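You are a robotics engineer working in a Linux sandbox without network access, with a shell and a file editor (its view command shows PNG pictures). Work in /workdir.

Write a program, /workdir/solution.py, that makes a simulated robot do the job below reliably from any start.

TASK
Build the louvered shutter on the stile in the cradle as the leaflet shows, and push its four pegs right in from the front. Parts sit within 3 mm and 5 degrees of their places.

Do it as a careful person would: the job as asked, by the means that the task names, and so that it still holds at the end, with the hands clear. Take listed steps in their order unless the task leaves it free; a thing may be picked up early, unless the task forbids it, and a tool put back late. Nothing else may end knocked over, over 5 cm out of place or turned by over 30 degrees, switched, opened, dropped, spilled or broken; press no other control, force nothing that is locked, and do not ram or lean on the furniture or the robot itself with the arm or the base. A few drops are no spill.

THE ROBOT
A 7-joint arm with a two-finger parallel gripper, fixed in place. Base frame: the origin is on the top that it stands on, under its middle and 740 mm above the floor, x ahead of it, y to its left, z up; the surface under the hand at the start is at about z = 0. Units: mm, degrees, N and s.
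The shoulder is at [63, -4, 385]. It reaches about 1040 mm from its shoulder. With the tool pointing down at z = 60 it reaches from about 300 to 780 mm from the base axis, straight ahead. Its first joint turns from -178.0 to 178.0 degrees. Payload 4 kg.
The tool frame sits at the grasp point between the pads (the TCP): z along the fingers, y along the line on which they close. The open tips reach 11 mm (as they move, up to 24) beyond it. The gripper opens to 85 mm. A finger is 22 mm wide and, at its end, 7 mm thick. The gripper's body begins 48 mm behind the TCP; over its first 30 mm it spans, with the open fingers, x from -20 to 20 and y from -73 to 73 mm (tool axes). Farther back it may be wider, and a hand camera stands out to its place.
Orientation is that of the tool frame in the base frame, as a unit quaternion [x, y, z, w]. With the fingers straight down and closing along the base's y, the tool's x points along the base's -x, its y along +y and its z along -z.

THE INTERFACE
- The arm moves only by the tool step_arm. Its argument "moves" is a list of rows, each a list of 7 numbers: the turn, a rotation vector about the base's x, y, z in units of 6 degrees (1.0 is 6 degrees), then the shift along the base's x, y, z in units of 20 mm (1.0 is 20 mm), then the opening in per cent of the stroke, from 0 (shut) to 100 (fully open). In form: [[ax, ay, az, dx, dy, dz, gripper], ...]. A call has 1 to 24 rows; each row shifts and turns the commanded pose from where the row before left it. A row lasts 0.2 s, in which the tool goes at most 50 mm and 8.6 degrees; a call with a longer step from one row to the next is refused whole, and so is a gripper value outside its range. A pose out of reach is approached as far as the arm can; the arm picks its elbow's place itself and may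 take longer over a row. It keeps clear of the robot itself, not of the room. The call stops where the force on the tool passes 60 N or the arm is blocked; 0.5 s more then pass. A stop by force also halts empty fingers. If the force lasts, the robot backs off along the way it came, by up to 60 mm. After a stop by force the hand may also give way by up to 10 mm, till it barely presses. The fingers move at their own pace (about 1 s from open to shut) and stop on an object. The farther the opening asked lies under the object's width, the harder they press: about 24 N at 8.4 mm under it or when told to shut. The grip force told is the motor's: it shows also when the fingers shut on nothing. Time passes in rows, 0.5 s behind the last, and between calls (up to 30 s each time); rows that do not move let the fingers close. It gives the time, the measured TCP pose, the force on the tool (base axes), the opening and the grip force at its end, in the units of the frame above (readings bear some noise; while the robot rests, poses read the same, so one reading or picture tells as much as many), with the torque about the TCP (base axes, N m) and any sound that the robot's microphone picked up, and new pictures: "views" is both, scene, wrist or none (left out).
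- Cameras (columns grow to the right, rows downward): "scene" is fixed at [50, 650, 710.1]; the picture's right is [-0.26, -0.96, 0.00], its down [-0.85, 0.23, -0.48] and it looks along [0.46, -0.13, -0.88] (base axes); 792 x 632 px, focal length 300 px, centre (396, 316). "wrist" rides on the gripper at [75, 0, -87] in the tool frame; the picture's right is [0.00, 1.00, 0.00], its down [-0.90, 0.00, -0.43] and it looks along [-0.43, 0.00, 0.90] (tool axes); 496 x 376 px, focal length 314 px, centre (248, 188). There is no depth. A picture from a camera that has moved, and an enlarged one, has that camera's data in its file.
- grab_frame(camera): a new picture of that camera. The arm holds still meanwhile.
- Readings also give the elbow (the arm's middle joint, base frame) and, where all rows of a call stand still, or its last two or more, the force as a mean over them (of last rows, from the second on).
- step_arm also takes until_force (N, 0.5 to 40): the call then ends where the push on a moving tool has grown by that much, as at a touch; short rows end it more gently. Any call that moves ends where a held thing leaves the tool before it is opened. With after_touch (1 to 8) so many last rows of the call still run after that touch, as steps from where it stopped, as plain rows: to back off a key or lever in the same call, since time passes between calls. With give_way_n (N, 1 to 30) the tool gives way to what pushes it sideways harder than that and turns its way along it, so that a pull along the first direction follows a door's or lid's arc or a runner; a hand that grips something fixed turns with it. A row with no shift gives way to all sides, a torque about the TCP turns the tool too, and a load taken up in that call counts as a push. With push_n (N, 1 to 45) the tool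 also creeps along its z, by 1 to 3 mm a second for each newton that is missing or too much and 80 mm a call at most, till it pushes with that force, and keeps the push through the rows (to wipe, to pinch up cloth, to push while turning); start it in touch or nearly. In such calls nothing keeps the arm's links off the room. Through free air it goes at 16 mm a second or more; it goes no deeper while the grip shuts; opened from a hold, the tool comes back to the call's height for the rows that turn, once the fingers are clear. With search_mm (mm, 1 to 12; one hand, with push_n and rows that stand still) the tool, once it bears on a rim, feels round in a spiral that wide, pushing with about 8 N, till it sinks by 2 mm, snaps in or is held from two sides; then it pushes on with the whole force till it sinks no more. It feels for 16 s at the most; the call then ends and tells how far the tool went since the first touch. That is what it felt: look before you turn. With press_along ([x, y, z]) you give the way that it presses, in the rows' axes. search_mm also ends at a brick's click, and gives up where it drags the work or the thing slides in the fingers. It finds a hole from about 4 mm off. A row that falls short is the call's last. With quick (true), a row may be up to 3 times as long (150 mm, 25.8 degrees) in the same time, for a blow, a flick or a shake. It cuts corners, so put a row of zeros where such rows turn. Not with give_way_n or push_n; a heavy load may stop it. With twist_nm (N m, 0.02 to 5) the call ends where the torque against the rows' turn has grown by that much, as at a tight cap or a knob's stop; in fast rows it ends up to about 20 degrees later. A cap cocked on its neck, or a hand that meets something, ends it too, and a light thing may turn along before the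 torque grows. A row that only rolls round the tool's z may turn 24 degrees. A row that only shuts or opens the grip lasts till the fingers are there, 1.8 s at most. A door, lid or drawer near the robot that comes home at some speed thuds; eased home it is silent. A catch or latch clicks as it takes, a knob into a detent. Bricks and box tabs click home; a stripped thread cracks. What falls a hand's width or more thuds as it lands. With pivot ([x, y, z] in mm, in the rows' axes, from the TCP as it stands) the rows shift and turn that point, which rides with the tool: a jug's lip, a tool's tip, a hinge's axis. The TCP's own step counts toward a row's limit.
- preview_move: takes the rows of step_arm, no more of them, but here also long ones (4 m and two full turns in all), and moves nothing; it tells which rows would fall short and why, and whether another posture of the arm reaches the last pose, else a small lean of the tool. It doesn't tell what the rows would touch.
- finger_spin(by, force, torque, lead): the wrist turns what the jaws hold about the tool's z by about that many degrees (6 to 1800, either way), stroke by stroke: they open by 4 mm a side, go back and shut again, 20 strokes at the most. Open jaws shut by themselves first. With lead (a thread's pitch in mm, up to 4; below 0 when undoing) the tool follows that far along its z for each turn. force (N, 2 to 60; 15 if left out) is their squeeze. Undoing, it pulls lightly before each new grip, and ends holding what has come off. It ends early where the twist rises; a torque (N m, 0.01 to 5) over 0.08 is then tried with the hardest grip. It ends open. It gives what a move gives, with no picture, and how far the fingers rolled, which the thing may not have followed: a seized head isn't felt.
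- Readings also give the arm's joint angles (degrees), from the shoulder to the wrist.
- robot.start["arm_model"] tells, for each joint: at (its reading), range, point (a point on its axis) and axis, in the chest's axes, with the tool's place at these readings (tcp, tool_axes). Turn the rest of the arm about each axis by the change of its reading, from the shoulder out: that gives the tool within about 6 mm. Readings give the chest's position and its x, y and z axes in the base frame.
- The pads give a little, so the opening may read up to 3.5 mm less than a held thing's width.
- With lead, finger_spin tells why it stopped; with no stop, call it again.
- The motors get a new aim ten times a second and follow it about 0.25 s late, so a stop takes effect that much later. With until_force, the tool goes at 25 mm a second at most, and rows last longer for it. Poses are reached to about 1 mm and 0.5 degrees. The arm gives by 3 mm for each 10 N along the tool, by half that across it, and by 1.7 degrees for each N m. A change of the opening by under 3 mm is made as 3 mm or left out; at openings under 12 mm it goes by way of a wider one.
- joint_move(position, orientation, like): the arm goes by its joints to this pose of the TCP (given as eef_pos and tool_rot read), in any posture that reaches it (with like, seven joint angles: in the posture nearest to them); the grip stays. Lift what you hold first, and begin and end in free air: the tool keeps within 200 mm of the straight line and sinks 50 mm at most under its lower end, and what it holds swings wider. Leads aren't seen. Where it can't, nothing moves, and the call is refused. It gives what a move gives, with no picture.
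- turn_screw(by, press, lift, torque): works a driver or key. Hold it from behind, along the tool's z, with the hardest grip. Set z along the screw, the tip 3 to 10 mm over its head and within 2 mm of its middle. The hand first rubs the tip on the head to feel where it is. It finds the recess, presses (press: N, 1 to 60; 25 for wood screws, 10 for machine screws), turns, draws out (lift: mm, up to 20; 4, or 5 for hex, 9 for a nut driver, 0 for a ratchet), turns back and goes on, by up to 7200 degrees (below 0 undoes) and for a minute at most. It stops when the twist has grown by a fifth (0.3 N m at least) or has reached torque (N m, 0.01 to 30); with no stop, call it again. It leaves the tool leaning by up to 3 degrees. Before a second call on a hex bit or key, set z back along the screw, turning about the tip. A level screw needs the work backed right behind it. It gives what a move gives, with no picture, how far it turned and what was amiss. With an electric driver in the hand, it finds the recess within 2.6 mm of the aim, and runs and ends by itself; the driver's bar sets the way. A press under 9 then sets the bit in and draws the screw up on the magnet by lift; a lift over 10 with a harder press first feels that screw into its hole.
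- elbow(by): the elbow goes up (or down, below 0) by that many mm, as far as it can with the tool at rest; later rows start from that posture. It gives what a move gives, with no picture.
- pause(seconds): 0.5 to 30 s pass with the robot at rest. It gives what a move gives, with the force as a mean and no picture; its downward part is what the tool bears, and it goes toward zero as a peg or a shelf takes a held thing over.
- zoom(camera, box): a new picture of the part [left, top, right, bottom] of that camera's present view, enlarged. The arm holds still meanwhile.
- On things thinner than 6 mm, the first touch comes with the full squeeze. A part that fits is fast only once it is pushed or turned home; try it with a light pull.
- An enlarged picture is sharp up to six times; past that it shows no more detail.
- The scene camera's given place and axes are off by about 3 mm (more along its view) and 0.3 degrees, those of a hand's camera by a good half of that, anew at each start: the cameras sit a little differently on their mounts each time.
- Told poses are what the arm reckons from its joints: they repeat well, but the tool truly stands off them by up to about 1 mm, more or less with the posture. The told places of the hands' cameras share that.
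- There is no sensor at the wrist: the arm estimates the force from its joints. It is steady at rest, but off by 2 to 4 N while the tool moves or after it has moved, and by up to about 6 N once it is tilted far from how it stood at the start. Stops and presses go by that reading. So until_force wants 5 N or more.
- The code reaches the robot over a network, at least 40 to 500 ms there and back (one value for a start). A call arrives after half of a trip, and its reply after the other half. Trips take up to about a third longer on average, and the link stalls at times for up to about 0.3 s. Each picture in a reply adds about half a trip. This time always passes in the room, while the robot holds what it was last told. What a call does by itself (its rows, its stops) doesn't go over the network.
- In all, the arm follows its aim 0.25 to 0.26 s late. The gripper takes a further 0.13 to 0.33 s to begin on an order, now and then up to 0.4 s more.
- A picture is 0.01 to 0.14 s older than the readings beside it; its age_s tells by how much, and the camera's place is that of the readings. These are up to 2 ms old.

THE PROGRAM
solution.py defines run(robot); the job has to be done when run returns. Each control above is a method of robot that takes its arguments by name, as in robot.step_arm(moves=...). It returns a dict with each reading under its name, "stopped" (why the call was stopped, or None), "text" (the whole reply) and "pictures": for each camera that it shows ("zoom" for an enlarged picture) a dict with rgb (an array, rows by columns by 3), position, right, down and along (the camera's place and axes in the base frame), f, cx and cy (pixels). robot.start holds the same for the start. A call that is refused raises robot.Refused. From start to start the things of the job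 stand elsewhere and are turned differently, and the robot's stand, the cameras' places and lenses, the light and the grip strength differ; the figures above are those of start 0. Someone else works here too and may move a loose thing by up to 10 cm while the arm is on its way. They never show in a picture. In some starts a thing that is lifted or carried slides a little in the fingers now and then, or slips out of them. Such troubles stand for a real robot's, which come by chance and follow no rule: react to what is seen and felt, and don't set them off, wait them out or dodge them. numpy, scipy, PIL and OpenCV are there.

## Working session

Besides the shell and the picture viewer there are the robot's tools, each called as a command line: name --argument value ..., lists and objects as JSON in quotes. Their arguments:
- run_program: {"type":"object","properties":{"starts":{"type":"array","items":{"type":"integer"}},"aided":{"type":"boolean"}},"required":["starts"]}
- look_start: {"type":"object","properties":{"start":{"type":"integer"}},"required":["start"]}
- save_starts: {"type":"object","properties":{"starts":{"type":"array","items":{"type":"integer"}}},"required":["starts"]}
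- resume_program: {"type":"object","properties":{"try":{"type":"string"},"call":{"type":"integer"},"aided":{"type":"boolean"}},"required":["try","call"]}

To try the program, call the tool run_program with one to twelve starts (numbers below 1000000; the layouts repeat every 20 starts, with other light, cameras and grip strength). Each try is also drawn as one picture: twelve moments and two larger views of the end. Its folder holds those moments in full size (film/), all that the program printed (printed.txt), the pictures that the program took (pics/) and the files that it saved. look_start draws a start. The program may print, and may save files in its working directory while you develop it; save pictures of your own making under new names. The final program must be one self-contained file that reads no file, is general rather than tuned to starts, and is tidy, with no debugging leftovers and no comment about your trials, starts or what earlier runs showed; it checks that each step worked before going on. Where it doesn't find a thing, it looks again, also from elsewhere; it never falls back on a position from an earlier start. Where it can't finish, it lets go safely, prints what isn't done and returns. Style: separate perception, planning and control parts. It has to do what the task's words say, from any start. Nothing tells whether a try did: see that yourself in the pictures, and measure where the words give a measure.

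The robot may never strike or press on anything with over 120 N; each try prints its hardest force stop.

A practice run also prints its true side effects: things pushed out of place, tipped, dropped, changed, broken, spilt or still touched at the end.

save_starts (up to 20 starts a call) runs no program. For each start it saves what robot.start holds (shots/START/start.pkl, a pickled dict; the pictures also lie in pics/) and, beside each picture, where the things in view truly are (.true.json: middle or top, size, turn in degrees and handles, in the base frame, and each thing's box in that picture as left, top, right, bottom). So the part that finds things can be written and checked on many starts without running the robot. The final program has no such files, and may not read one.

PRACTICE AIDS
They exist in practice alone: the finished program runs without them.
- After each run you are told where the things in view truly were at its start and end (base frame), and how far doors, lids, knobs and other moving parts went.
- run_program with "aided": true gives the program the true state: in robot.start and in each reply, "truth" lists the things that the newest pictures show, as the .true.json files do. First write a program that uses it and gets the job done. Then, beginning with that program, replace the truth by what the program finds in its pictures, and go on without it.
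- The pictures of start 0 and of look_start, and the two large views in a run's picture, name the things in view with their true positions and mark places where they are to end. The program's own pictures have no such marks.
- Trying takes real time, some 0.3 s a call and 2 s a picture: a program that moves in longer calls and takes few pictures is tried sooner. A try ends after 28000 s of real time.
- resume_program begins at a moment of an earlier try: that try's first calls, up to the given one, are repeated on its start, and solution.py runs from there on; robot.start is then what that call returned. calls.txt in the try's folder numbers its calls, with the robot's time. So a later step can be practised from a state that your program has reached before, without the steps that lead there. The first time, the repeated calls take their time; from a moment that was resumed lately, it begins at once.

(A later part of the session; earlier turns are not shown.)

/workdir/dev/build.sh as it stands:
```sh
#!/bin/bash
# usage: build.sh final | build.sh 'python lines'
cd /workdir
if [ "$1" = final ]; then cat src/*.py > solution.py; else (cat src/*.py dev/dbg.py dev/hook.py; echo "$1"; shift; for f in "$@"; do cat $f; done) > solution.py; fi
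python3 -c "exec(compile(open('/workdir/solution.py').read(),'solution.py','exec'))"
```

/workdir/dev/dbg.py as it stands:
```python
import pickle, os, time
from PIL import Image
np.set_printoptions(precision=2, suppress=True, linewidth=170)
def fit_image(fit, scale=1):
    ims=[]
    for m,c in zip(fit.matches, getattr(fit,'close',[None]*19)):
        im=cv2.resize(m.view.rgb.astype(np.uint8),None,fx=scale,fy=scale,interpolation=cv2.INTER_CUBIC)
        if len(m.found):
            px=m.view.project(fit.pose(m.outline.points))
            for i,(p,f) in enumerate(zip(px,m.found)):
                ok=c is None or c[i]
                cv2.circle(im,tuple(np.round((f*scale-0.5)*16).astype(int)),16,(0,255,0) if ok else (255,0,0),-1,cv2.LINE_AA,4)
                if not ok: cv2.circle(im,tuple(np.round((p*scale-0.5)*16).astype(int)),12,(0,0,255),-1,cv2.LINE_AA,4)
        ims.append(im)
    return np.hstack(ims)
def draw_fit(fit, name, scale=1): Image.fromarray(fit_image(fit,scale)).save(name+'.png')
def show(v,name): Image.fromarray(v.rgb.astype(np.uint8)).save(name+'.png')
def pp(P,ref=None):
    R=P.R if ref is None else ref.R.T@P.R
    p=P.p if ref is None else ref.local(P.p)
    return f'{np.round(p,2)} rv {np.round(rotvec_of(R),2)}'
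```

```bash
cd /workdir && ls && wc -l src/*.py dev/*.py dev/build.sh && cat src/a_base.py src/b_parts.py
```

```text
dev
pics
runs
shots
solution.py
src
start0
tmp
  227 src/a_base.py
  179 src/b_parts.py
  300 src/c_view.py
  227 src/k_kin.py
  183 src/l_grips.py
  112 src/m_arm.py
   78 src/n_look.py
   72 src/p_hand.py
  103 src/r_job.py
   21 dev/dbg.py
   25 dev/env.py
   50 dev/exp1.py
   22 dev/exp2.py
   25 dev/exp3.py
   30 dev/feas.py
   76 dev/hook.py
   40 dev/kin0.py
   52 dev/lib0.py
   17 dev/mklay.py
   12 dev/mont.py
   15 dev/ortho.py
   25 dev/rect.py
    5 dev/build.sh
 1896 total
"""Builds a louvered shutter on the cradled stile and pins it with four pegs.

Lengths are in mm and angles in degrees, in the robot's base frame unless a
name says otherwise. The file has four parts: geometry, perception, planning
and control; the job itself comes last.
"""
import functools
import itertools

import cv2
import numpy as np
from scipy.optimize import least_squares
from scipy.spatial import ConvexHull
from scipy.spatial.transform import Rotation

# =============================================================================
# Geometry
# =============================================================================

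EX, EY, EZ = np.eye(3)


def unit(vector):
    vector = np.asarray(vector, float)
    return vector / np.linalg.norm(vector, axis=-1, keepdims=True)


def sin(angle):
    return np.sin(np.radians(angle))


def cos(angle):
    return np.cos(np.radians(angle))


def heading(angle):
    """The level unit vector at this bearing."""
    return np.array([cos(angle), sin(angle), 0.0])


def bearing(vector):
    return float(np.degrees(np.arctan2(vector[1], vector[0])))


def angle_between(first, second):
    return float(np.degrees(np.arccos(np.clip(unit(first) @ unit(second), -1, 1))))


def turn(rotvec):
    """The rotation matrix of a rotation vector."""
    return Rotation.from_rotvec(np.asarray(rotvec, float), degrees=True).as_matrix()


def rotvec_of(matrix):
    return Rotation.from_matrix(matrix).as_rotvec(degrees=True)


def axes_from(z_axis, y_hint):
    """Right-handed axes, as columns, with this z and a y nearest to the hint."""
    z_axis = unit(z_axis)
    y_axis = unit(y_hint - z_axis * (z_axis @ y_hint))
    return np.column_stack([np.cross(y_axis, z_axis), y_axis, z_axis])


class Pose:
    """A place and its axes. `a @ b` chains poses; `a(points)` maps points."""

    def __init__(self, position=(0, 0, 0), axes=None):
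        self.p = np.array(position, float)
        self.R = np.eye(3) if axes is None else np.array(axes, float)

    x = property(lambda self: self.R[:, 0])
    y = property(lambda self: self.R[:, 1])
    z = property(lambda self: self.R[:, 2])

    def __call__(self, points):
        return np.asarray(points, float) @ self.R.T + self.p

    def __matmul__(self, other):
        return Pose(self(other.p), self.R @ other.R)

    def inverse(self):
        return Pose(-self.p @ self.R, self.R.T)

    def local(self, points):
        return (np.asarray(points, float) - self.p) @ self.R

    def shifted(self, shift):
        return Pose(self.p + shift, self.R)

    def turned(self, rotvec, about=None):
        """This pose turned about a point, by default its own origin."""
        about = self.p if about is None else about
        rotation = turn(rotvec)
        return Pose(about + rotation @ (self.p - about), rotation @ self.R)

    def nudged(self, change):
        """This pose after a shift and a turn (six numbers) in its own axes."""
        return self @ Pose(change[:3], turn(change[3:]))

    def reversed(self):
        """This pose after a half turn about its own z."""
        return Pose(self.p, self.R * [-1, -1, 1])

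    def toward(self, other, share):
        return Pose(self.p + share * (other.p - self.p),
                    turn(share * rotvec_of(other.R @ self.R.T)) @ self.R)


class Solid:
    """A union of boxes, each with its middle, half sizes and axes."""

    def __init__(self, centres=(), halves=(), axes=()):
        self.centres, self.halves = np.reshape(centres, (-1, 3)), np.reshape(halves, (-1, 3))
        self.axes = np.reshape(axes, (-1, 3, 3))

    @staticmethod
    def box(xs, ys, zs):
        spans = np.array([xs, ys, zs], float)
        return Solid(spans.mean(axis=1), np.ptp(spans, axis=1) / 2, np.eye(3))

    def __add__(self, other):
        return Solid(np.vstack([self.centres, other.centres]), np.vstack([self.halves, other.halves]),
                     np.concatenate([self.axes, other.axes]))

    def at(self, pose):
        return Solid(pose(self.centres), self.halves, pose.R @ self.axes)

    def grown(self, margin):
        return Solid(self.centres, self.halves + margin, self.axes)

    def near(self, point, radius):
        keep = self._distances(point[None])[:, 0] < radius
        return Solid(self.centres[keep], self.halves[keep], self.axes[keep])

    def _local(self, points):
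        return (points[None] - self.centres[:, None]) @ self.axes

    def _distances(self, points):
        beyond = np.abs(self._local(points)) - self.halves[:, None]
        outside = np.maximum(beyond, 0)
        return np.sqrt(np.einsum("ijk,ijk->ij", outside, outside)) + np.minimum(beyond.max(axis=2), 0)

    def distance(self, points):
        """How far each point lies outside the solid; below zero if inside."""
        return self._distances(points).min(axis=0, initial=1e3)

    def _free_share(self, starts, ends):
        """The share of each straight way that lies before the solid."""
        start = self._local(starts)
        run = self._local(ends) - start
        run[np.abs(run) < 1e-9] = 1e-9
        first, second = (-self.halves[:, None] - start) / run, (self.halves[:, None] - start) / run
        enters, leaves = np.minimum(first, second).max(axis=2), np.maximum(first, second).min(axis=2)
        return np.where((enters < leaves) & (leaves > 0), enters, 1.0).min(axis=0, initial=1.0)

    def hides(self, eye, points):
        """Whether the solid stands between the eye and each point."""
        return self._free_share(eye[None], points) < 1

    def top_under(self, points, ceiling):
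        """The height of the solid's top, or of the table, at each point's place."""
        ground = points * [1, 1, 0]
        return ceiling * (1 - self._free_share(ground + ceiling * EZ, ground))

    def corners(self):
        signs = np.array(list(itertools.product((-1, 1), repeat=3)))
        return self.centres[:, None] + (signs * self.halves[:, None]) @ self.axes.transpose(0, 2, 1)

    def skin(self, spacing):
        """Points all over the surface."""
        clouds = []
        for centre, half, axes in zip(self.centres, self.halves, self.axes):
            ticks = [np.linspace(-1, 1, int(np.ceil(2 * h / spacing)) + 1) for h in half]
            grid = np.stack(np.meshgrid(*ticks), axis=-1).reshape(-1, 3)
            clouds.append(centre + (grid[np.abs(grid).max(axis=1) == 1] * half) @ axes.T)
        return np.vstack(clouds)


class Outline:
    """Sample points along the edges of a part that can show in a picture, in its own frame.

    Each point has its edge's direction, the way out of the part, and the normals of the
    two faces that meet there. It shows where the first face is seen and the second is not.
    """

    def __init__(self, rows=()):
        self.rows = np.reshape(rows, (-1, 16))
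        self.points, self.along, self.outward, self.seen, self.unseen = np.split(self.rows[:, :15], 5, axis=1)
        self.rim = self.rows[:, 15] > 0

    def __add__(self, other):
        return Outline(np.vstack([self.rows, other.rows]))

    def where(self, keep):
        return Outline(self.rows[keep])

    @staticmethod
    def edge(start, end, outward, seen, unseen, rim=False):
        length = np.linalg.norm(end - start)
        along = (end - start) / length
        steps = np.linspace(1.0, length - 1.0, int(np.clip(length / 1.5, 3, 12 + length / 5)))
        return Outline([[*(start + step * along), *along, *outward, *seen, *unseen, rim] for step in steps])

    @staticmethod
    def bar(*sections, bevel=0.0):
        """The silhouette of a convex bar along x, from sections (x, half width, half height)."""
        corners = np.array([[x, y * (width - a), z * (height - b)] for x, width, height in sections
                            for y in (-1, 1) for z in (-1, 1) for a, b in {(bevel, 0), (0, bevel)}], float)
        hull, outline = ConvexHull(corners), Outline()
        for face, neighbours in enumerate(hull.neighbors):
            for other in neighbours:
                seen, unseen = hull.equations[[face, other], :3]
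                start, end = corners[np.intersect1d(hull.simplices[face], hull.simplices[other])]
                if seen @ unseen < 0.999 and np.linalg.norm(end - start) > 3:
                    outline += Outline.edge(start, end, unit(seen + unseen), seen, unseen)
        return outline

    @staticmethod
    def hole(centre, half_a, half_b):
        """The rim of a rectangular hole in a face whose normal is half_a x half_b."""
        normal, outline = unit(np.cross(half_a, half_b)), Outline()
        for out, side in ((half_a, half_b), (-half_a, half_b), (half_b, half_a), (-half_b, half_a)):
            outline += Outline.edge(centre + out - side, centre + out + side, unit(-out), normal, -normal, True)
        return outline


# -----------------------------------------------------------------------------
# The hand, in the tool frame, and the robot's stand, in the base frame.

def tip_reach(opening):
    """How far the fingertips reach beyond the TCP; they move on arcs."""
    return np.sqrt(57.15 ** 2 - (opening / 2 - 5.5) ** 2) - 32.65


def strut(start, end, half_x, half_y):
    """A box that runs between two (y, z) points of the tool's middle plane."""
    start, end = np.array([0, *start], float), np.array([0, *end], float)
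    axes = axes_from(end - start, np.cross(end - start, EX))
    return Solid((start + end) / 2, [half_x, half_y, np.linalg.norm(end - start) / 2], axes)


def finger_solids(opening):
    """The two fingers' ends, and their links."""
    gap, tip = opening / 2, tip_reach(opening)
    end = Solid.box((-11, 11), (gap, gap + 7), (tip - 37.5, tip))
    end += Solid.box((-7.5, 7.5), (gap + 6, gap + 13.5), (tip - 40, tip - 5))
    links = strut((gap + 8, tip - 9), (gap + 26, tip - 52), 7.5, 5)
    links += Solid.box((-14, 14), (gap, gap + 31), (tip - 60, tip - 41))
    links += strut((gap + 25, tip - 54), (53 + opening / 6, -84), 17, 7)
    links += strut((gap + 7, tip - 47), (13, -75), 19, 6)
    opposite = Pose(axes=turn(180 * EZ))
    return end + end.at(opposite), links + links.at(opposite)


PALM = (Solid.box((-20, 20), (-60, 60), (-95, -70)) + Solid.box((-20, 20), (-25, 25), (-70, -48))
        + Solid.box((-38, 38), (-22, 22), (-170, -88)) + Solid.box((-25, 25), (-42, 42), (-170, -80))
        + Solid.box((-57, -30), (-18, 18), (-125, -83)) + Solid.box((30, 78), (-46, 46), (-172, -135)))
CAMERA_PLACE = np.array([75.0, 0.0, -87.0])
HAND_CAMERA = Solid.box((-13, 13), (-13, 13), (-26, 1)).at(Pose(CAMERA_PLACE, turn(-25.5 * EY)))
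STAND = (Solid.box((-90, 120), (-130, 190), (78, 100)) + Solid.box((-100, 100), (-100, 100), (0, 80))
         + Solid.box((12, 108), (-48, 48), (100, 440)) + Solid.box((-85, -25), (110, 190), (100, 900)))


def hand_solid(opening):
    return sum(finger_solids(opening), Solid())


@functools.lru_cache(maxsize=None)
def hand_skin(opening):
    ends, links = finger_solids(opening)
    return np.vstack([ends.skin(5.0), links.skin(10.0), (PALM + HAND_CAMERA).skin(20.0)])


# -----------------------------------------------------------------------------
# The parts. Each has its origin in its middle (a peg: in the middle of its head),
# x along it (a peg: toward its tip), and z up as it lies on the table.

SLOT_X, SLOT_ANGLE, SLOT_DEPTH = (np.arange(10) - 4.5) * 29.0, 35.0, 12.0
MORTISE_X, PEG_HOLE_DEPTH = np.array([-172.0, 172.0]), 17.0


class Pattern:
    """How a thing is told from above, on a map with cells of some size at one of some levels.

    `face` and `around` are rectangles (x0, x1, y0, y1) that do and don't have its colour.
    """

    def __init__(self, colour, levels, face, around, cell=3.0, reversible=True):
        self.colour, self.levels, self.face, self.around = colour, levels, face, around
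        self.cell, self.reversible = cell, reversible


class Kind:
    """A kind of part: how many there are, its shape and its look."""

    def __init__(self, name, count, solid, outline, pattern):
        self.name, self.count, self.solid, self.outline, self.pattern = name, count, solid, outline, pattern
        self.half = solid.halves[0]
        self.width = 2 * self.half[1]
        self.skin = solid.skin(8.0)
        self.underside = self.skin[self.skin[:, 2] < 0]


def centred(half_x, half_y, half_z):
    return Solid.box((-half_x, half_x), (-half_y, half_y), (-half_z, half_z))


def margins(x0, x1, half_y, gap=2.0, width=5.0):
    """Four strips round a rectangle."""
    return [(x0, x1, half_y + gap, half_y + gap + width), (x0, x1, -half_y - gap - width, -half_y - gap),
            (x0 - gap - width, x0 - gap, -half_y, half_y), (x1 + gap, x1 + gap + width, -half_y, half_y)]


def stile_outline(up):
    """A stile with its slots facing up (1) or down (-1)."""
    outline = Outline.bar((-195, 15, 18), (195, 15, 18), bevel=0.8)
    if up > 0:
        outline = outline.where(outline.points[:, 2] > 5)
    for x in MORTISE_X:
        for side in (-1, 1):
            centre = np.array([x, 15 * side, up * (18 - PEG_HOLE_DEPTH)])
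            outline += Outline.hole(centre, 3.6 * side * EZ, 3.6 * EX)
    return outline


def slotted_face():
    outline = Outline()
    for x in SLOT_X:
        outline += Outline.hole(np.array([x, 0, 18]), 16.35 * heading(SLOT_ANGLE), 3.3 * heading(SLOT_ANGLE + 90))
    for x in MORTISE_X:
        outline += Outline.hole(np.array([x, 0, 18]), 14.35 * EX, 5.3 * EY)
    return outline


def slot_patches():
    """Small squares that lie within the slots and mortises."""
    spots = [x * EX + step * heading(SLOT_ANGLE) for x in SLOT_X for step in np.linspace(-13, 13, 7)]
    spots += [(x + step) * EX for x in MORTISE_X for step in np.linspace(-11, 11, 12)]
    return [(x - 1.8, x + 1.8, y - 1.8, y + 1.8) for x, y, _ in spots]


def rail_outline():
    outline = Outline.bar((-62, 22.5, 15), (62, 22.5, 15), bevel=0.8)
    outline += Outline.bar((-89, 12.5, 3.5), (-87.5, 14, 5), (87.5, 14, 5), (89, 12.5, 3.5))
    for x in (-62 - PEG_HOLE_DEPTH, 62 + PEG_HOLE_DEPTH):
        for side in (-1, 1):
            outline += Outline.hole(np.array([x, 0, 5 * side]), 3.8 * side * EX, 3.8 * EY)
    return outline


LOWER_STILE = Kind("lower stile", 1, centred(195, 15, 18), stile_outline(1) + slotted_face(),
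                   Pattern("bright", [54], [(-194, 194, -14, 14)], slot_patches()))
UPPER_STILE = Kind("upper stile", 1, centred(195, 15, 18), stile_outline(-1),
                   Pattern("cream", [28], [(-193, 193, -12, 12), (-193, -180, -12, 12), (180, 193, -12, 12)],
                           margins(-195, 195, 15, gap=7)))
RAIL = Kind("rail", 2, centred(62, 22.5, 15) + centred(89, 14, 5), rail_outline(),
            Pattern("cream", [22], [(-60, 60, -20, 20), (62, 86, -12, 12), (-86, -62, -12, 12)],
                    margins(-89, 89, 22.5, gap=6)))
SLAT = Kind("slat", 10, centred(73.5, 16, 3),
            Outline.bar((-73.5, 14.5, 1.5), (-72, 16, 3), (72, 16, 3), (73.5, 14.5, 1.5)),
            Pattern("yellow", [16, 5, 40], [(-72, 72, -15, 15)], margins(-73.5, 73.5, 16)))
PEG = Kind("peg", 4, centred(8, 8, 8) + Solid.box((0, 38), (-3.25, 3.25), (-3.25, 3.25)),
           Outline.bar((-8, 8, 8), (8, 8, 8)) + Outline.bar((0, 3.25, 3.25), (38, 3.25, 3.25)),
           Pattern("brown", [9], [(-7, 7, -7, 7), (9, 37, -2.5, 2.5)],
                   margins(-8, 38, 8, gap=4) + [(14, 38, 6, 11), (14, 38, -11, -6)], 2.0, False))

# The cradle, with the two sticks that are fixed beside it, in the lower stile's frame: -y is the front.
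CRADLE = sum([Solid.box((-215, 215), (-40, 40), (-36, -18)), Solid.box((-211, 211), (-16, 16), (-18, -6))]
             + [Solid.box((x - 25, x + 25), (-33, 33), (-18, 8)) for x in (-100, 100)]
             + [Solid.box((-341, 281), (y - 6.5, y + 6.5), (-36, -24)) for y in (-113, -193)], Solid())

# The leaflet on its stand, from the middle of its lower edge; it leans toward y.
LEAFLET = (Solid.box((-218, 218), (-5, 12), (0, 315)).at(Pose(axes=turn(-30 * EX)))
           + Solid.box((-218, 218), (100, 190), (0, 180)))
LEAFLET_FOOT = Pattern("white", [0], [(-208, 208, 3, 12)],
                       [(-208, 208, -12, -3), (218, 232, 0, 8), (-232, -218, 0, 8)], reversible=False)


class Part:
    """A part of some kind at a pose."""

    def __init__(self, kind, pose):
        self.kind, self.pose = kind, pose

    @property
    def solid(self):
        return self.kind.solid.at(self.pose)

    def stances(self):
        """The poses that describe this part equally well, with the same side up."""
        return [self.pose, self.pose.reversed()] if self.kind.pattern.reversible else [self.pose]


def settled(kind, pose, ground):
    """The pose in which a part rests on the ground's solids when laid at this place and bearing."""
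    level = Pose(pose.p * [1, 1, 0], turn(bearing(pose.x) * EZ))
    points = kind.underside
    inset = points - np.clip(points, -3.0, 3.0)
    lifts = ground.near(level.p, 220).top_under(level(inset), 70.0) - points[:, 2]
    slopes = np.linspace(-0.5, 0.5, 201)
    heights = (lifts - slopes[:, None] * points[:, 0]).max(axis=1)
    best = (heights + np.abs(slopes)).argmin()
    return level.shifted(heights[best] * EZ).turned(-np.degrees(np.arctan(slopes[best])) * level.y)
```

```bash
cd /workdir && cat src/k_kin.py
```

```text
# =============================================================================
# Planning
# =============================================================================


class Setback(Exception):
    """A step did not work or cannot be planned."""


class Kinematics:
    """The arm as a ball shoulder, an elbow and a ball wrist."""

    SWIVELS = np.arange(-75.0, 76.0, 7.5)
    LIMIT_MARGIN = np.array([5.0, 5.0, 10.0, 3.0, 10.0, 4.0, 8.0])

    def __init__(self, start):
        model = start["arm_model"]
        points = np.array(model["point"]) + start["chest position"]
        tcp = np.array(model["tcp"]) + start["chest position"]
        self.shoulder = np.array([points[0, 0], points[0, 1], points[1, 2]])
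        self.upper_arm = np.linalg.norm(points[3] - points[1])
        self.forearm = np.linalg.norm(points[5] - points[3])
        self.hand = np.linalg.norm(tcp - points[5])
        self.limits = np.array(model["range"])

    def outward(self, point):
        """The level direction from the shoulder to a point."""
        return unit((point - self.shoulder) * [1, 1, 0])

    def forward(self, joints):
        """Elbows, wrists, TCPs and tool axes for rows of joint angles."""
        q = np.atleast_2d(joints) * [1, 1, -1, 1, -1, 1, -1]
        upper = Rotation.from_euler("ZYZ", q[:, :3], degrees=True)
        fore = upper * Rotation.from_euler("Y", q[:, 3:4], degrees=True)
        tool = fore * Rotation.from_euler("ZYZ", q[:, 4:] + [0, 0, 180], degrees=True)
        elbow = self.shoulder + self.upper_arm * upper.apply(EZ)
        wrist = elbow + self.forearm * fore.apply(EZ)
        return elbow, wrist, wrist + self.hand * tool.apply(EZ), tool.as_matrix()

    def solutions(self, pose):
        """Joint angles that reach the pose, limits aside: for each swivel of the elbow, two wrists."""
        reach = pose.p - self.hand * pose.z - self.shoulder
        span = np.linalg.norm(reach)
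        bend = (span ** 2 - self.upper_arm ** 2 - self.forearm ** 2) / (2 * self.upper_arm * self.forearm)
        if not -1 < bend < 1 or np.hypot(*reach[:2]) < 100:
            return np.empty((0, 7))
        line = reach / span
        rise = unit(EZ - line * line[2])
        out = np.outer(cos(self.SWIVELS), rise) + np.outer(sin(self.SWIVELS), np.cross(line, rise))
        along = (self.upper_arm ** 2 - self.forearm ** 2 + span ** 2) / (2 * span)
        elbow = along * line + np.sqrt(self.upper_arm ** 2 - along ** 2) * out
        upper, fore = unit(elbow), unit(reach - elbow)
        hinge = unit(np.cross(upper, fore))
        shoulder_axes = np.stack([np.cross(hinge, upper), hinge, upper], axis=2)
        fore_axes = np.stack([np.cross(hinge, fore), hinge, fore], axis=2)
        wrist_axes = fore_axes.transpose(0, 2, 1) @ pose.R @ np.diag([-1.0, -1.0, 1.0])
        shoulder = min(self._ball_angles(shoulder_axes), key=lambda q: np.abs(q[:, 2]).min())
        elbow_angle = np.full((len(upper), 1), np.degrees(np.arccos(bend)))
        joints = np.vstack([np.hstack([shoulder, elbow_angle, wrist]) for wrist in self._ball_angles(wrist_axes)])
        return (joints * [1, 1, -1, 1, -1, 1, -1] + 180) % 360 - 180

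    def posture(self, pose, near=None):
        """The easiest joint angles that reach the pose well inside the limits, and their cost.

        With `near`, the way from those angles counts as well. Out of reach gives (None, inf).
        """
        joints = self.solutions(pose)
        if not len(joints) or joints[0, 3] < 14:
            return None, np.inf
        room = np.minimum(joints - self.limits[:, 0], self.limits[:, 1] - joints) - self.LIMIT_MARGIN
        cost = (np.abs(np.tile(self.SWIVELS, 2)) / 25 + np.abs(joints[:, 4]) / 150 + np.abs(joints[:, 6]) / 360
                + 1.5 * ramp(joints[:, 5], 25, 0) + ramp(joints[:, 3], 40, 14) ** 2
                + (ramp(room, 12, 0) ** 2).sum(axis=1))
        if near is not None:
            cost += np.abs(joints - near)[:, 3:].sum(axis=1) / 400
        cost[room.min(axis=1) < 0] = np.inf
        best = cost.argmin()
        return (joints[best] if np.isfinite(cost[best]) else None), cost[best]

    def nearest(self, pose, near):
        """The joint angles that the arm would come to by a short move from those given."""
        joints = self.solutions(pose)
        if not len(joints):
            return None
        joints = near + (joints - near + 180) % 360 - 180
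        gap = np.abs(joints - near) @ [0.2, 1, 0.2, 1, 1, 1, 1] + np.abs(np.tile(self.SWIVELS, 2))
        return joints[gap.argmin()]

    @staticmethod
    def _ball_angles(axes):
        """Both sets of z-y-z angles for each of these rotation matrices."""
        first = np.arctan2(axes[:, 1, 2], axes[:, 0, 2])
        second = np.arccos(np.clip(axes[:, 2, 2], -1, 1))
        third = np.arctan2(axes[:, 2, 1], -axes[:, 2, 0])
        angles = np.degrees(np.column_stack([first, second, third]))
        flipped = (angles * [1, -1, 1] + [360, 180, 360]) % 360 - 180
        return angles, flipped


def straight(start, end, step=40.0, spin=7.5):
    """Poses along a straight line, at most `step` mm and `spin` degrees apart."""
    count = max(np.linalg.norm(end.p - start.p) / step, np.linalg.norm(rotvec_of(end.R @ start.R.T)) / spin)
    count = max(1, int(np.ceil(count)))
    return [start.toward(end, (i + 1) / count) for i in range(count)]


def leaning(out, lean):
    """Tool axes that point `lean` degrees from straight down toward `out`, the camera on that side."""
    z_axis, x_axis = sin(lean) * out - cos(lean) * EZ, cos(lean) * out + sin(lean) * EZ
    return np.column_stack([x_axis, np.cross(z_axis, x_axis), z_axis])


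class World:
    """What is known to stand where: fixtures by name, loose parts, and parts that are built in."""

    def __init__(self):
        self.fixtures = {"table": Solid.box((-2000, 2000), (-2000, 2000), (-500, 0))}
        self.loose, self.built = [], []
        self.stile = None
        self.table_outline = None

    def solid(self, *without):
        parts = [part.solid for part in self.loose + self.built if part not in without]
        return sum(parts + list(self.fixtures.values()), Solid())

    def all_of(self, kind):
        return [part for part in self.loose if part.kind is kind]

    def mark_table(self):
        """Takes the area between the things that stand on the table as safe to lay parts on."""
        things = sum([part.solid for part in self.loose], self.fixtures["cradle"] + STAND)
        self.table_outline = ConvexHull(things.corners().reshape(-1, 3)[:, :2]).equations

    def on_table(self, points):
        return np.all(points[:, :2] @ self.table_outline[:, :2].T + self.table_outline[:, 2] < 0)


class Planner:
    """Checks poses against the world, and finds routes and viewpoints."""

    TRAVEL_MARGIN = 22.0
    LINK_RADIUS = 50.0
    LOOSE_LAYER = Solid.box((-2000, 2000), (-2000, 2000), (-500, 36))  # Where a moved part may lie unseen.

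    def __init__(self, kinematics, world):
        self.kinematics, self.world = kinematics, world

    def hand_clearance(self, pose, opening, obstacles, held=None):
        """The least distance of the hand, and of a part held in it, from the obstacles."""
        points = hand_skin(round(opening))
        if held is not None:
            points = np.vstack([points, held.pose(held.kind.skin)])
        return (obstacles + STAND).near(pose.p, 260).distance(pose(points)).min()

    def link_clearance(self, joints, obstacles):
        elbow, wrist, tcp, _ = (values[0] for values in self.kinematics.forward(joints))
        links = (self.kinematics.shoulder, elbow), (elbow, wrist), (wrist, (wrist + tcp) / 2)
        points = np.vstack([np.linspace(start, end, 9) for start, end in links])
        return obstacles.distance(points).min() - self.LINK_RADIUS

    def cost(self, pose, opening, obstacles, margin, near=None, held=None):
        """How awkward the pose is for the arm; infinite if out of reach or too near something."""
        joints, cost = self.kinematics.posture(pose, near)
        if joints is None or self.link_clearance(joints, obstacles) < 15:
            return np.inf
        return cost if self.hand_clearance(pose, opening, obstacles, held) >= margin else np.inf

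    def sweep(self, first, last, step=44.0, spin=8.0):
        """Tool poses and joint angles along an even turn of all joints, a row apart."""
        shares = np.linspace(0, 1, 121)
        _, _, places, axes = self.kinematics.forward(first + shares[:, None] * (last - first))
        turns = np.degrees(Rotation.from_matrix(axes[1:] @ axes[:-1].transpose(0, 2, 1)).magnitude())
        rows = np.cumsum(np.maximum(np.linalg.norm(np.diff(places, axis=0), axis=1) / step, turns / spin))
        marks = np.linspace(0, rows[-1], int(np.ceil(rows[-1])) + 1)[1:] if rows[-1] > 0 else rows[-1:]
        joints = first + np.interp(marks, rows, shares[1:])[:, None] * (last - first)
        _, _, places, axes = self.kinematics.forward(joints)
        return [(Pose(*place), q) for *place, q in zip(places, axes, joints)]

    def _raised(self, pose, joints, height):
        """The pose lifted to a height, and drawn in or out as far as the arm needs, with its joints."""
        if height <= pose.p[2]:
            return pose, joints
        for shift in (0, -40, 40, -80, 80, -130):
            raised = pose.shifted((height - pose.p[2]) * EZ + shift * self.kinematics.outward(pose.p))
            if self.kinematics.posture(raised)[0] is not None:
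                return raised, self.kinematics.nearest(raised, joints)
        return None, None

    def route(self, start, joints, goal, opening, held=None):
        """Poses from the start to the goal that keep clear of everything, and the joints at the goal."""
        last = self.kinematics.posture(goal, joints)[0]
        first = self.kinematics.nearest(start, joints)
        if last is None:
            raise Setback("a pose is out of reach")
        first = joints if first is None else first
        obstacles = self.world.solid() + self.LOOSE_LAYER
        ends = [(pose.p, self.hand_clearance(pose, opening, obstacles, held)) for pose in (start, goal)]
        for height in (0, *(min(start.p[2], goal.p[2]) + np.array([40, 90, 140, 200, 260, 330, 400, 480]))):
            (up, up_joints), (over, over_joints) = self._raised(start, first, height), self._raised(goal, last, height)
            if up is None or over is None:
                continue
            steps = [(pose, up_joints) for pose in straight(start, up) if up is not start]
            steps += self.sweep(up_joints, over_joints)[:-1] + [(over, over_joints)]
            steps += [(pose, over_joints) for pose in straight(over, goal) if over is not goal]
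            if all(self._passes(pose, q, opening, obstacles, held, ends) for pose, q in steps):
                return [pose for pose, _ in steps], last
        raise Setback("no clear route")

    def _passes(self, pose, joints, opening, obstacles, held, ends):
        needed = min(self.TRAVEL_MARGIN, *(room - 2 + 0.15 * np.linalg.norm(pose.p - end) for end, room in ends))
        return (self.hand_clearance(pose, opening, obstacles, held) >= needed
                and self.link_clearance(joints, obstacles) >= min(needed, 10))

    def viewpoints(self, points, distance, joints, opening, yaws=(0, 30, -30, 60, -60, 90, -90)):
        """Poses from which the hand camera sees these points from about that far, best first."""
        target, obstacles = points.mean(axis=0), self.world.solid(*self.world.loose)
        sight = np.array([-sin(20), 0, cos(20)])
        choices = []
        for yaw, lean in itertools.product(yaws, (20, 5, -10, 35, 50)):
            axes = leaning(turn(yaw * EZ) @ self.kinematics.outward(target), lean)
            pose = Pose(target - axes @ (CAMERA_PLACE + distance * sight), axes)
            hidden = (obstacles.grown(-1) + STAND).hides(pose(CAMERA_PLACE), points).mean()
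            cost = self.cost(pose, opening, self.world.solid(), 20, joints)
            choices.append((cost + abs(lean - 20) / 25 + 4 * hidden, pose))
        return [pose for cost, pose in sorted(choices, key=lambda choice: choice[0]) if np.isfinite(cost)]
```

```bash
cd /workdir && cat src/l_grips.py src/m_arm.py
```

```text
class Grip:
    """A way to hold a part, as the tool's pose in the part's frame.

    The fingers close across the part, `along` its x, with their tips a `gap` above its underside.
    The tool leans from straight down toward that x, and the camera is on that side unless
    `flipped`. A `skew` turns all this about the vertical, and the part follows as the fingers
    close. They come in wider than the part by the `slack`.
    """

    def __init__(self, kind, along, lean, gap, flipped=False, skew=0.0, slack=14.0, cost=0.0):
        self.width, self.cost = kind.width, cost
        self.opening = self.width / cos(skew) + 22 * abs(sin(skew)) + slack
        axes = leaning(EX, lean) * ([-1, -1, 1] if flipped else 1)
        pads = np.array([along, 0, gap - kind.half[2] + 11 * (cos(lean) + abs(sin(lean)))])
        self.closed = Pose(pads - (tip_reach(self.width) - 11) * axes[:, 2], axes)
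        self.pose = self.closed.turned(skew * EZ, pads)


BOTH = (False, True)
RELEASE_SLACK = 5.0


def lengthwise_peg_grip(aside, lean, flipped):
    """A peg taken between the back of its head and its tip."""
    grip = Grip(Kind("peg", 4, centred(8, 23, 8), Outline(), None), aside, lean, 2.0, flipped, slack=12,
                cost=0.8 + abs(lean) / 40 + abs(aside) / 10)
    grip.pose = grip.closed = Pose(15 * EX, turn(90 * EZ)) @ grip.pose
    return grip


# Grips by which a part is only carried to a better place.
CARRYING_GRIPS = {
    RAIL: [Grip(RAIL, along, lean, 4.0, skew=skew, cost=abs(skew) / 10 + abs(along) / 80 + abs(lean) / 60)
           for along, lean in ((0, 0), (0, -25), (0, 25), (-20, 45), (-45, 62)) for skew in (0, 14, -14, 28, -28)],
    SLAT: [Grip(SLAT, along, lean, gap, flipped, slack=8, cost=(gap + 5) / 8 + abs(along) / 200 + abs(lean) / 20)
           for along in (-33, -43, -53, -63) for lean in (0, 20, -20) for gap in (-5, 1.3) for flipped in BOTH],
    PEG: [Grip(PEG, along, lean, 2.0, flipped, slack=12, cost=abs(lean) / 40 + abs(along) / 10)
          for along in (0, 6, 11, -6) for lean in (0, 15, -15, 30, -30) for flipped in BOTH]
    + [lengthwise_peg_grip(aside, lean, flipped)
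       for aside in (0, 5, -5) for lean in (0, 15, -15, 30, -30) for flipped in BOTH],
    UPPER_STILE: [Grip(UPPER_STILE, 0, lean, 8.0, skew=skew, cost=abs(skew) / 10)
                  for lean in (0, 28, -28, 45) for skew in (0, 20, -20)],
}

# Grips by which a part can be put in its seat, with the camera looking at its leading end.
RAIL_GRIPS = [Grip(RAIL, along, lean, 4.0, cost=abs(lean - 55) / 40)
              for along, lean in ((-35, 55), (-10, 45), (-35, 65), (5, 35))]
SLAT_GRIPS = [Grip(SLAT, along, 65, gap, slack=12, cost=cost)
              for along, gap, cost in ((-53, -6.6, 0), (-69, -6.6, 1.5), (-69, -9.6, 1.6), (-70, -12.6, 1.7))]
STILE_GRIPS = [Grip(UPPER_STILE, 0, lean, 12.0, cost=abs(lean) / 40) for lean in (0, 15, -15, 28, -28)]
PEG_GRIPS = [Grip(PEG, -2, lean, 2.0, True, slack=12, cost=lean / 60) for lean in (10, 20, 30)]


def standing(stile, x, height, facing):
    """The pose of a part that stands on the stile, x down, with its upper face toward a bearing."""
    return stile @ Pose([x, 0, height], axes_from(heading(facing), heading(facing + 90)))


def rail_seats(stile, mortise):
    return [standing(stile, MORTISE_X[mortise], 18 + RAIL.half[0], facing) for facing in (-90, 90)]


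def slat_seat(stile, slot):
    return standing(stile, SLOT_X[slot], 18 - SLOT_DEPTH + SLAT.half[0], SLOT_ANGLE - 90)


def stile_seats(stile):
    seat = stile.shifted((36 + 2 * RAIL.half[0]) * EZ)
    return [seat, seat.reversed()]


def peg_seat(stile, mortise, upper):
    """A peg's pose when it is right in, in the lower stile or in the upper one at this pose."""
    height = (PEG_HOLE_DEPTH - 18) * (1 if upper else -1)
    return stile @ Pose([MORTISE_X[mortise], -15 - PEG.half[0], height], turn(90 * EZ))


class Pick:
    """A part, the stance of it that a grip refers to, and that grip.

    At `hover` the hand waits and looks, above anything that may lie on the table.
    """

    def __init__(self, part, stance, grip, cost):
        self.part, self.stance, self.grip, self.cost = part, stance, grip, cost
        self.tool = stance @ grip.pose
        lowest = self.tool(hand_skin(round(grip.opening)))[:, 2].min()
        self.hover = self.tool.shifted(max(35.0, 52.0 - lowest) * EZ)


class Handling:
    """Chooses parts, grips, and places to lay a part down so as to grip it anew."""

    LEAST_ROOM = 0.7

    def __init__(self, planner):
        self.planner, self.world, self.kinematics = planner, planner.world, planner.kinematics

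    def pick(self, part, stance, grip, obstacles):
        """The pick with its cost, which is infinite if it can't be made."""
        pick = Pick(part, stance, grip, np.inf)
        joints, cost = self.kinematics.posture(pick.tool)
        if joints is None or self.planner.link_clearance(joints, obstacles) < 15:
            return pick
        room = min(self.planner.hand_clearance(pick.tool, gap, obstacles) for gap in (grip.opening, grip.width))
        if room > self.LEAST_ROOM:
            pick.cost = (max(cost, self.planner.cost(pick.hover, grip.opening, obstacles, 5.0))
                         + grip.cost + 1 / room)
        return pick

    def picks(self, parts, grips, without=()):
        """All ways to take one of these parts by one of these grips, easiest first."""
        picks = []
        for part in parts:
            obstacles = self.world.solid(part, *without)
            picks += [self.pick(part, stance, grip, obstacles) for stance in part.stances() for grip in grips]
        return sorted((pick for pick in picks if np.isfinite(pick.cost)), key=lambda pick: pick.cost)

    def seat_cost(self, grip_pose, opening, seat, lead_in):
        """How awkward it is to bring a held part to its seat from a step away."""
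        obstacles = self.world.solid()
        return max(self.planner.cost(seat.shifted(shift) @ grip_pose, opening, obstacles, 2.0)
                   for shift in (0 * lead_in, lead_in))

    def usable(self, grips, seats, lead_in):
        """Those grips by which a part can be put in one of its seats, easiest first."""
        costs = [grip.cost + min(self.seat_cost(grip.pose, grip.opening, seat, lead_in) for seat in seats)
                 for grip in grips]
        return [grips[i] for i in np.argsort(costs) if costs[i] < min(costs) + 1.5]

    def slat_release(self, stile, slot, grip_pose):
        """Where to let go of a slat, as deep and upright as the rails and its neighbours allow, and the cost."""
        seat = slat_seat(stile, slot)
        firm, yielding = (sum([part.solid for part in self.world.built if (part.kind is SLAT) == soft], Solid())
                          for soft in BOTH)
        choices = []
        for short, tilt in ((0, 0), (3, 0), (3, 1.5), (3, -1.5), (5, 2.5), (5, -2.5)):
            pose = seat.shifted(short * EZ).turned(tilt * seat.z, seat((SLAT.half[0] - 9) * EX))
            room, give = (self.planner.hand_clearance(pose @ grip_pose, SLAT.width + RELEASE_SLACK, solid)
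                          for solid in (firm, yielding))
            choices.append((0.3 * (short + abs(tilt)) + 1.5 * max(0, 3 - room) + 0.5 * max(0, 2 - give), pose))
        return min(choices, key=lambda choice: choice[0])

    def slat_grip(self, slot):
        return min(SLAT_GRIPS, key=lambda grip: grip.cost + self.slat_release(self.world.stile, slot, grip.pose)[0])

    def rests(self, part):
        """Poses in which the part could be laid down: slats across the upper stile, others on the table."""
        if part.kind is SLAT and self.world.all_of(UPPER_STILE):
            stage = self.world.all_of(UPPER_STILE)[0].pose
            return [stage @ Pose([x, 0, UPPER_STILE.half[2] + SLAT.half[2]], turn(angle * EZ))
                    for x in (0, 50, -50, 100, -100, 150, -150) for angle in (90, -90)]
        obstacles = self.world.solid(part) + STAND.grown(40)
        spots = np.array([self.kinematics.shoulder * [1, 1, 0] + reach * heading(angle)
                          for reach in range(330, 721, 30) for angle in range(-90, 130, 4)])
        spots = spots[obstacles.distance(spots + 15 * EZ) > 14.9]
        footprint = np.unique(part.kind.solid.grown(4).skin(12.0) * [1, 1, 0], axis=0)
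        rests = []
        for spot in sorted(spots, key=lambda spot: np.linalg.norm(spot - part.pose.p)):
            nearby = obstacles.near(spot, 250)
            for angle in range(0, 360, 30):
                rest = Pose(spot, turn((bearing(self.kinematics.outward(spot)) + angle) * EZ))
                if self.world.on_table(rest(footprint)) and nearby.distance(rest(footprint) + 8 * EZ).min() > 7.9:
                    rests.append(rest.shifted(part.kind.half[2] * EZ))
        return rests[:400:1 + len(rests[:400]) // 100]

    def transfer(self, parts, grips):
        """A pick and a place to lay the part from which it can be taken by one of the grips."""
        picks = self.picks(parts, CARRYING_GRIPS[parts[0].kind])
        for part in dict.fromkeys(pick.part for pick in picks):
            obstacles = self.world.solid(part)
            onward = [min((self.pick(part, rest, grip, obstacles) for grip in grips), key=lambda pick: pick.cost)
                      for rest in self.rests(part)]
            onward = sorted((pick for pick in onward if np.isfinite(pick.cost)), key=lambda pick: pick.cost)[:6]
            choices = [(first.cost + second.cost + self.pick(part, rest, first.grip, obstacles).cost / 2, first, rest)
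                       for first in [pick for pick in picks if pick.part is part][:6]
                       for second in onward for rest in Part(part.kind, second.stance).stances()]
            cost, first, rest = min(choices, key=lambda choice: choice[0], default=(np.inf, None, None))
            if np.isfinite(cost):
                return first, rest
        raise Setback(f"no way to take a {parts[0].kind.name}")


# =============================================================================
# Control
# =============================================================================


class Arm:
    """The robot, with a record of the pose and the opening last asked of it and of what it holds."""

    STROKE = 85.0

    def __init__(self, robot, planner):
        self.robot, self.planner = robot, planner
        self.reading = robot.start
        self.aim = self.pose
        self.opening = self.STROKE
        self.mount = Pose()
        self.held, self.held_width = None, 0.0
        self.first_view = View(robot.start["pictures"]["wrist"])
        self.camera = self.pose.inverse() @ self.first_view.told

    @property
    def pose(self):
        return Pose(self.reading["eef_pos"], Rotation.from_quat(self.reading["tool_rot"]).as_matrix())

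    @property
    def joints(self):
        return np.array(self.reading["joint angles"], float)

    @property
    def force(self):
        return np.array(self.reading["ft_force"], float)

    @property
    def width(self):
        return self.reading["width"]

    def _row(self, start, end):
        row = [*rotvec_of(end.R @ start.R.T) / 6, *(end.p - start.p) / 20, 100 * self.opening / self.STROKE]
        return [float(value) for value in row]

    def follow(self, poses, **options):
        """One row to each pose in turn. False if the robot stopped on the way."""
        for first in range(0, len(poses), 24):
            batch = [self.aim, *poses[first:first + 24]]
            self.reading = self.robot.step_arm(moves=[self._row(*pair) for pair in zip(batch, batch[1:])], **options)
            self.aim = self.pose if self.reading["stopped"] else batch[-1]
            if self.held is not None and self.width < self.held_width - 6:
                name, self.held = self.held.kind.name, None
                raise Setback(f"the {name} slipped out of the fingers")
            if self.reading["stopped"]:
                return False
        return True

    def move(self, *poses, step=30.0, **options):
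        """Along straight lines through the poses. False if the robot stopped on the way."""
        stops = [self.aim, *poses]
        return self.follow([pose for pair in zip(stops, stops[1:]) for pose in straight(*pair, step)], **options)

    def is_at(self, pose):
        return (np.linalg.norm(self.pose.p - pose.p) < 4
                and np.linalg.norm(rotvec_of(self.pose.R @ pose.R.T)) < 2)

    def travel(self, goal, opening=None):
        """To the goal by a clear route, the fingers going to the opening meanwhile."""
        gap = self.width if opening is None else max(self.width, opening)
        poses, joints = self.planner.route(self.aim, self.joints, goal, gap, self.held)
        self.opening = self.opening if opening is None else opening
        stops = [self.aim, *poses]
        self.follow([pose for pair in zip(stops, stops[1:]) for pose in straight(*pair, 49, 8.5)])
        if not self.is_at(goal):
            raise Setback("the arm fell short of its goal")

    def feel(self, goal, step=5.0, force=10.0):
        """Slowly in a straight line until something is in the way. True if the goal is reached."""
        for _ in range(3):
            start = self.pose
            if self.move(goal, step=step, until_force=force):
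                return np.linalg.norm(self.pose.p - goal.p) < 2.5
            if np.linalg.norm(self.pose.p - start.p) < 3 or self.force @ unit(start.p - goal.p) > force / 2:
                break
        return False

    def set_opening(self, opening):
        self.opening = opening
        self.follow([self.aim])
        return self.width

    def release(self, slack):
        """Opens the fingers a little, and returns the part that they held, at its present pose."""
        part, self.held = self.carried, None
        self.set_opening(max(self.held_width, part.kind.width) + slack)
        return part

    @property
    def carried(self):
        """The held part in the base frame."""
        return Part(self.held.kind, self.pose @ self.held.pose)

    def holding_at(self, pose):
        """The tool's pose when the held part is at this one."""
        return pose @ self.held.pose.inverse()

    def view(self, points=None):
        """A picture from the hand camera, enlarged round the points if there are any."""
        if points is None:
            picture = self.robot.grab_frame(camera="wrist")["pictures"]["wrist"]
        else:
            box = self.first_view.box_round(points, self.pose @ self.camera @ self.mount)
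            picture = self.robot.zoom(camera="wrist", box=box)["pictures"]["zoom"]
        return View(picture, self.mount, hand_solid(self.width).at(self.pose))
```

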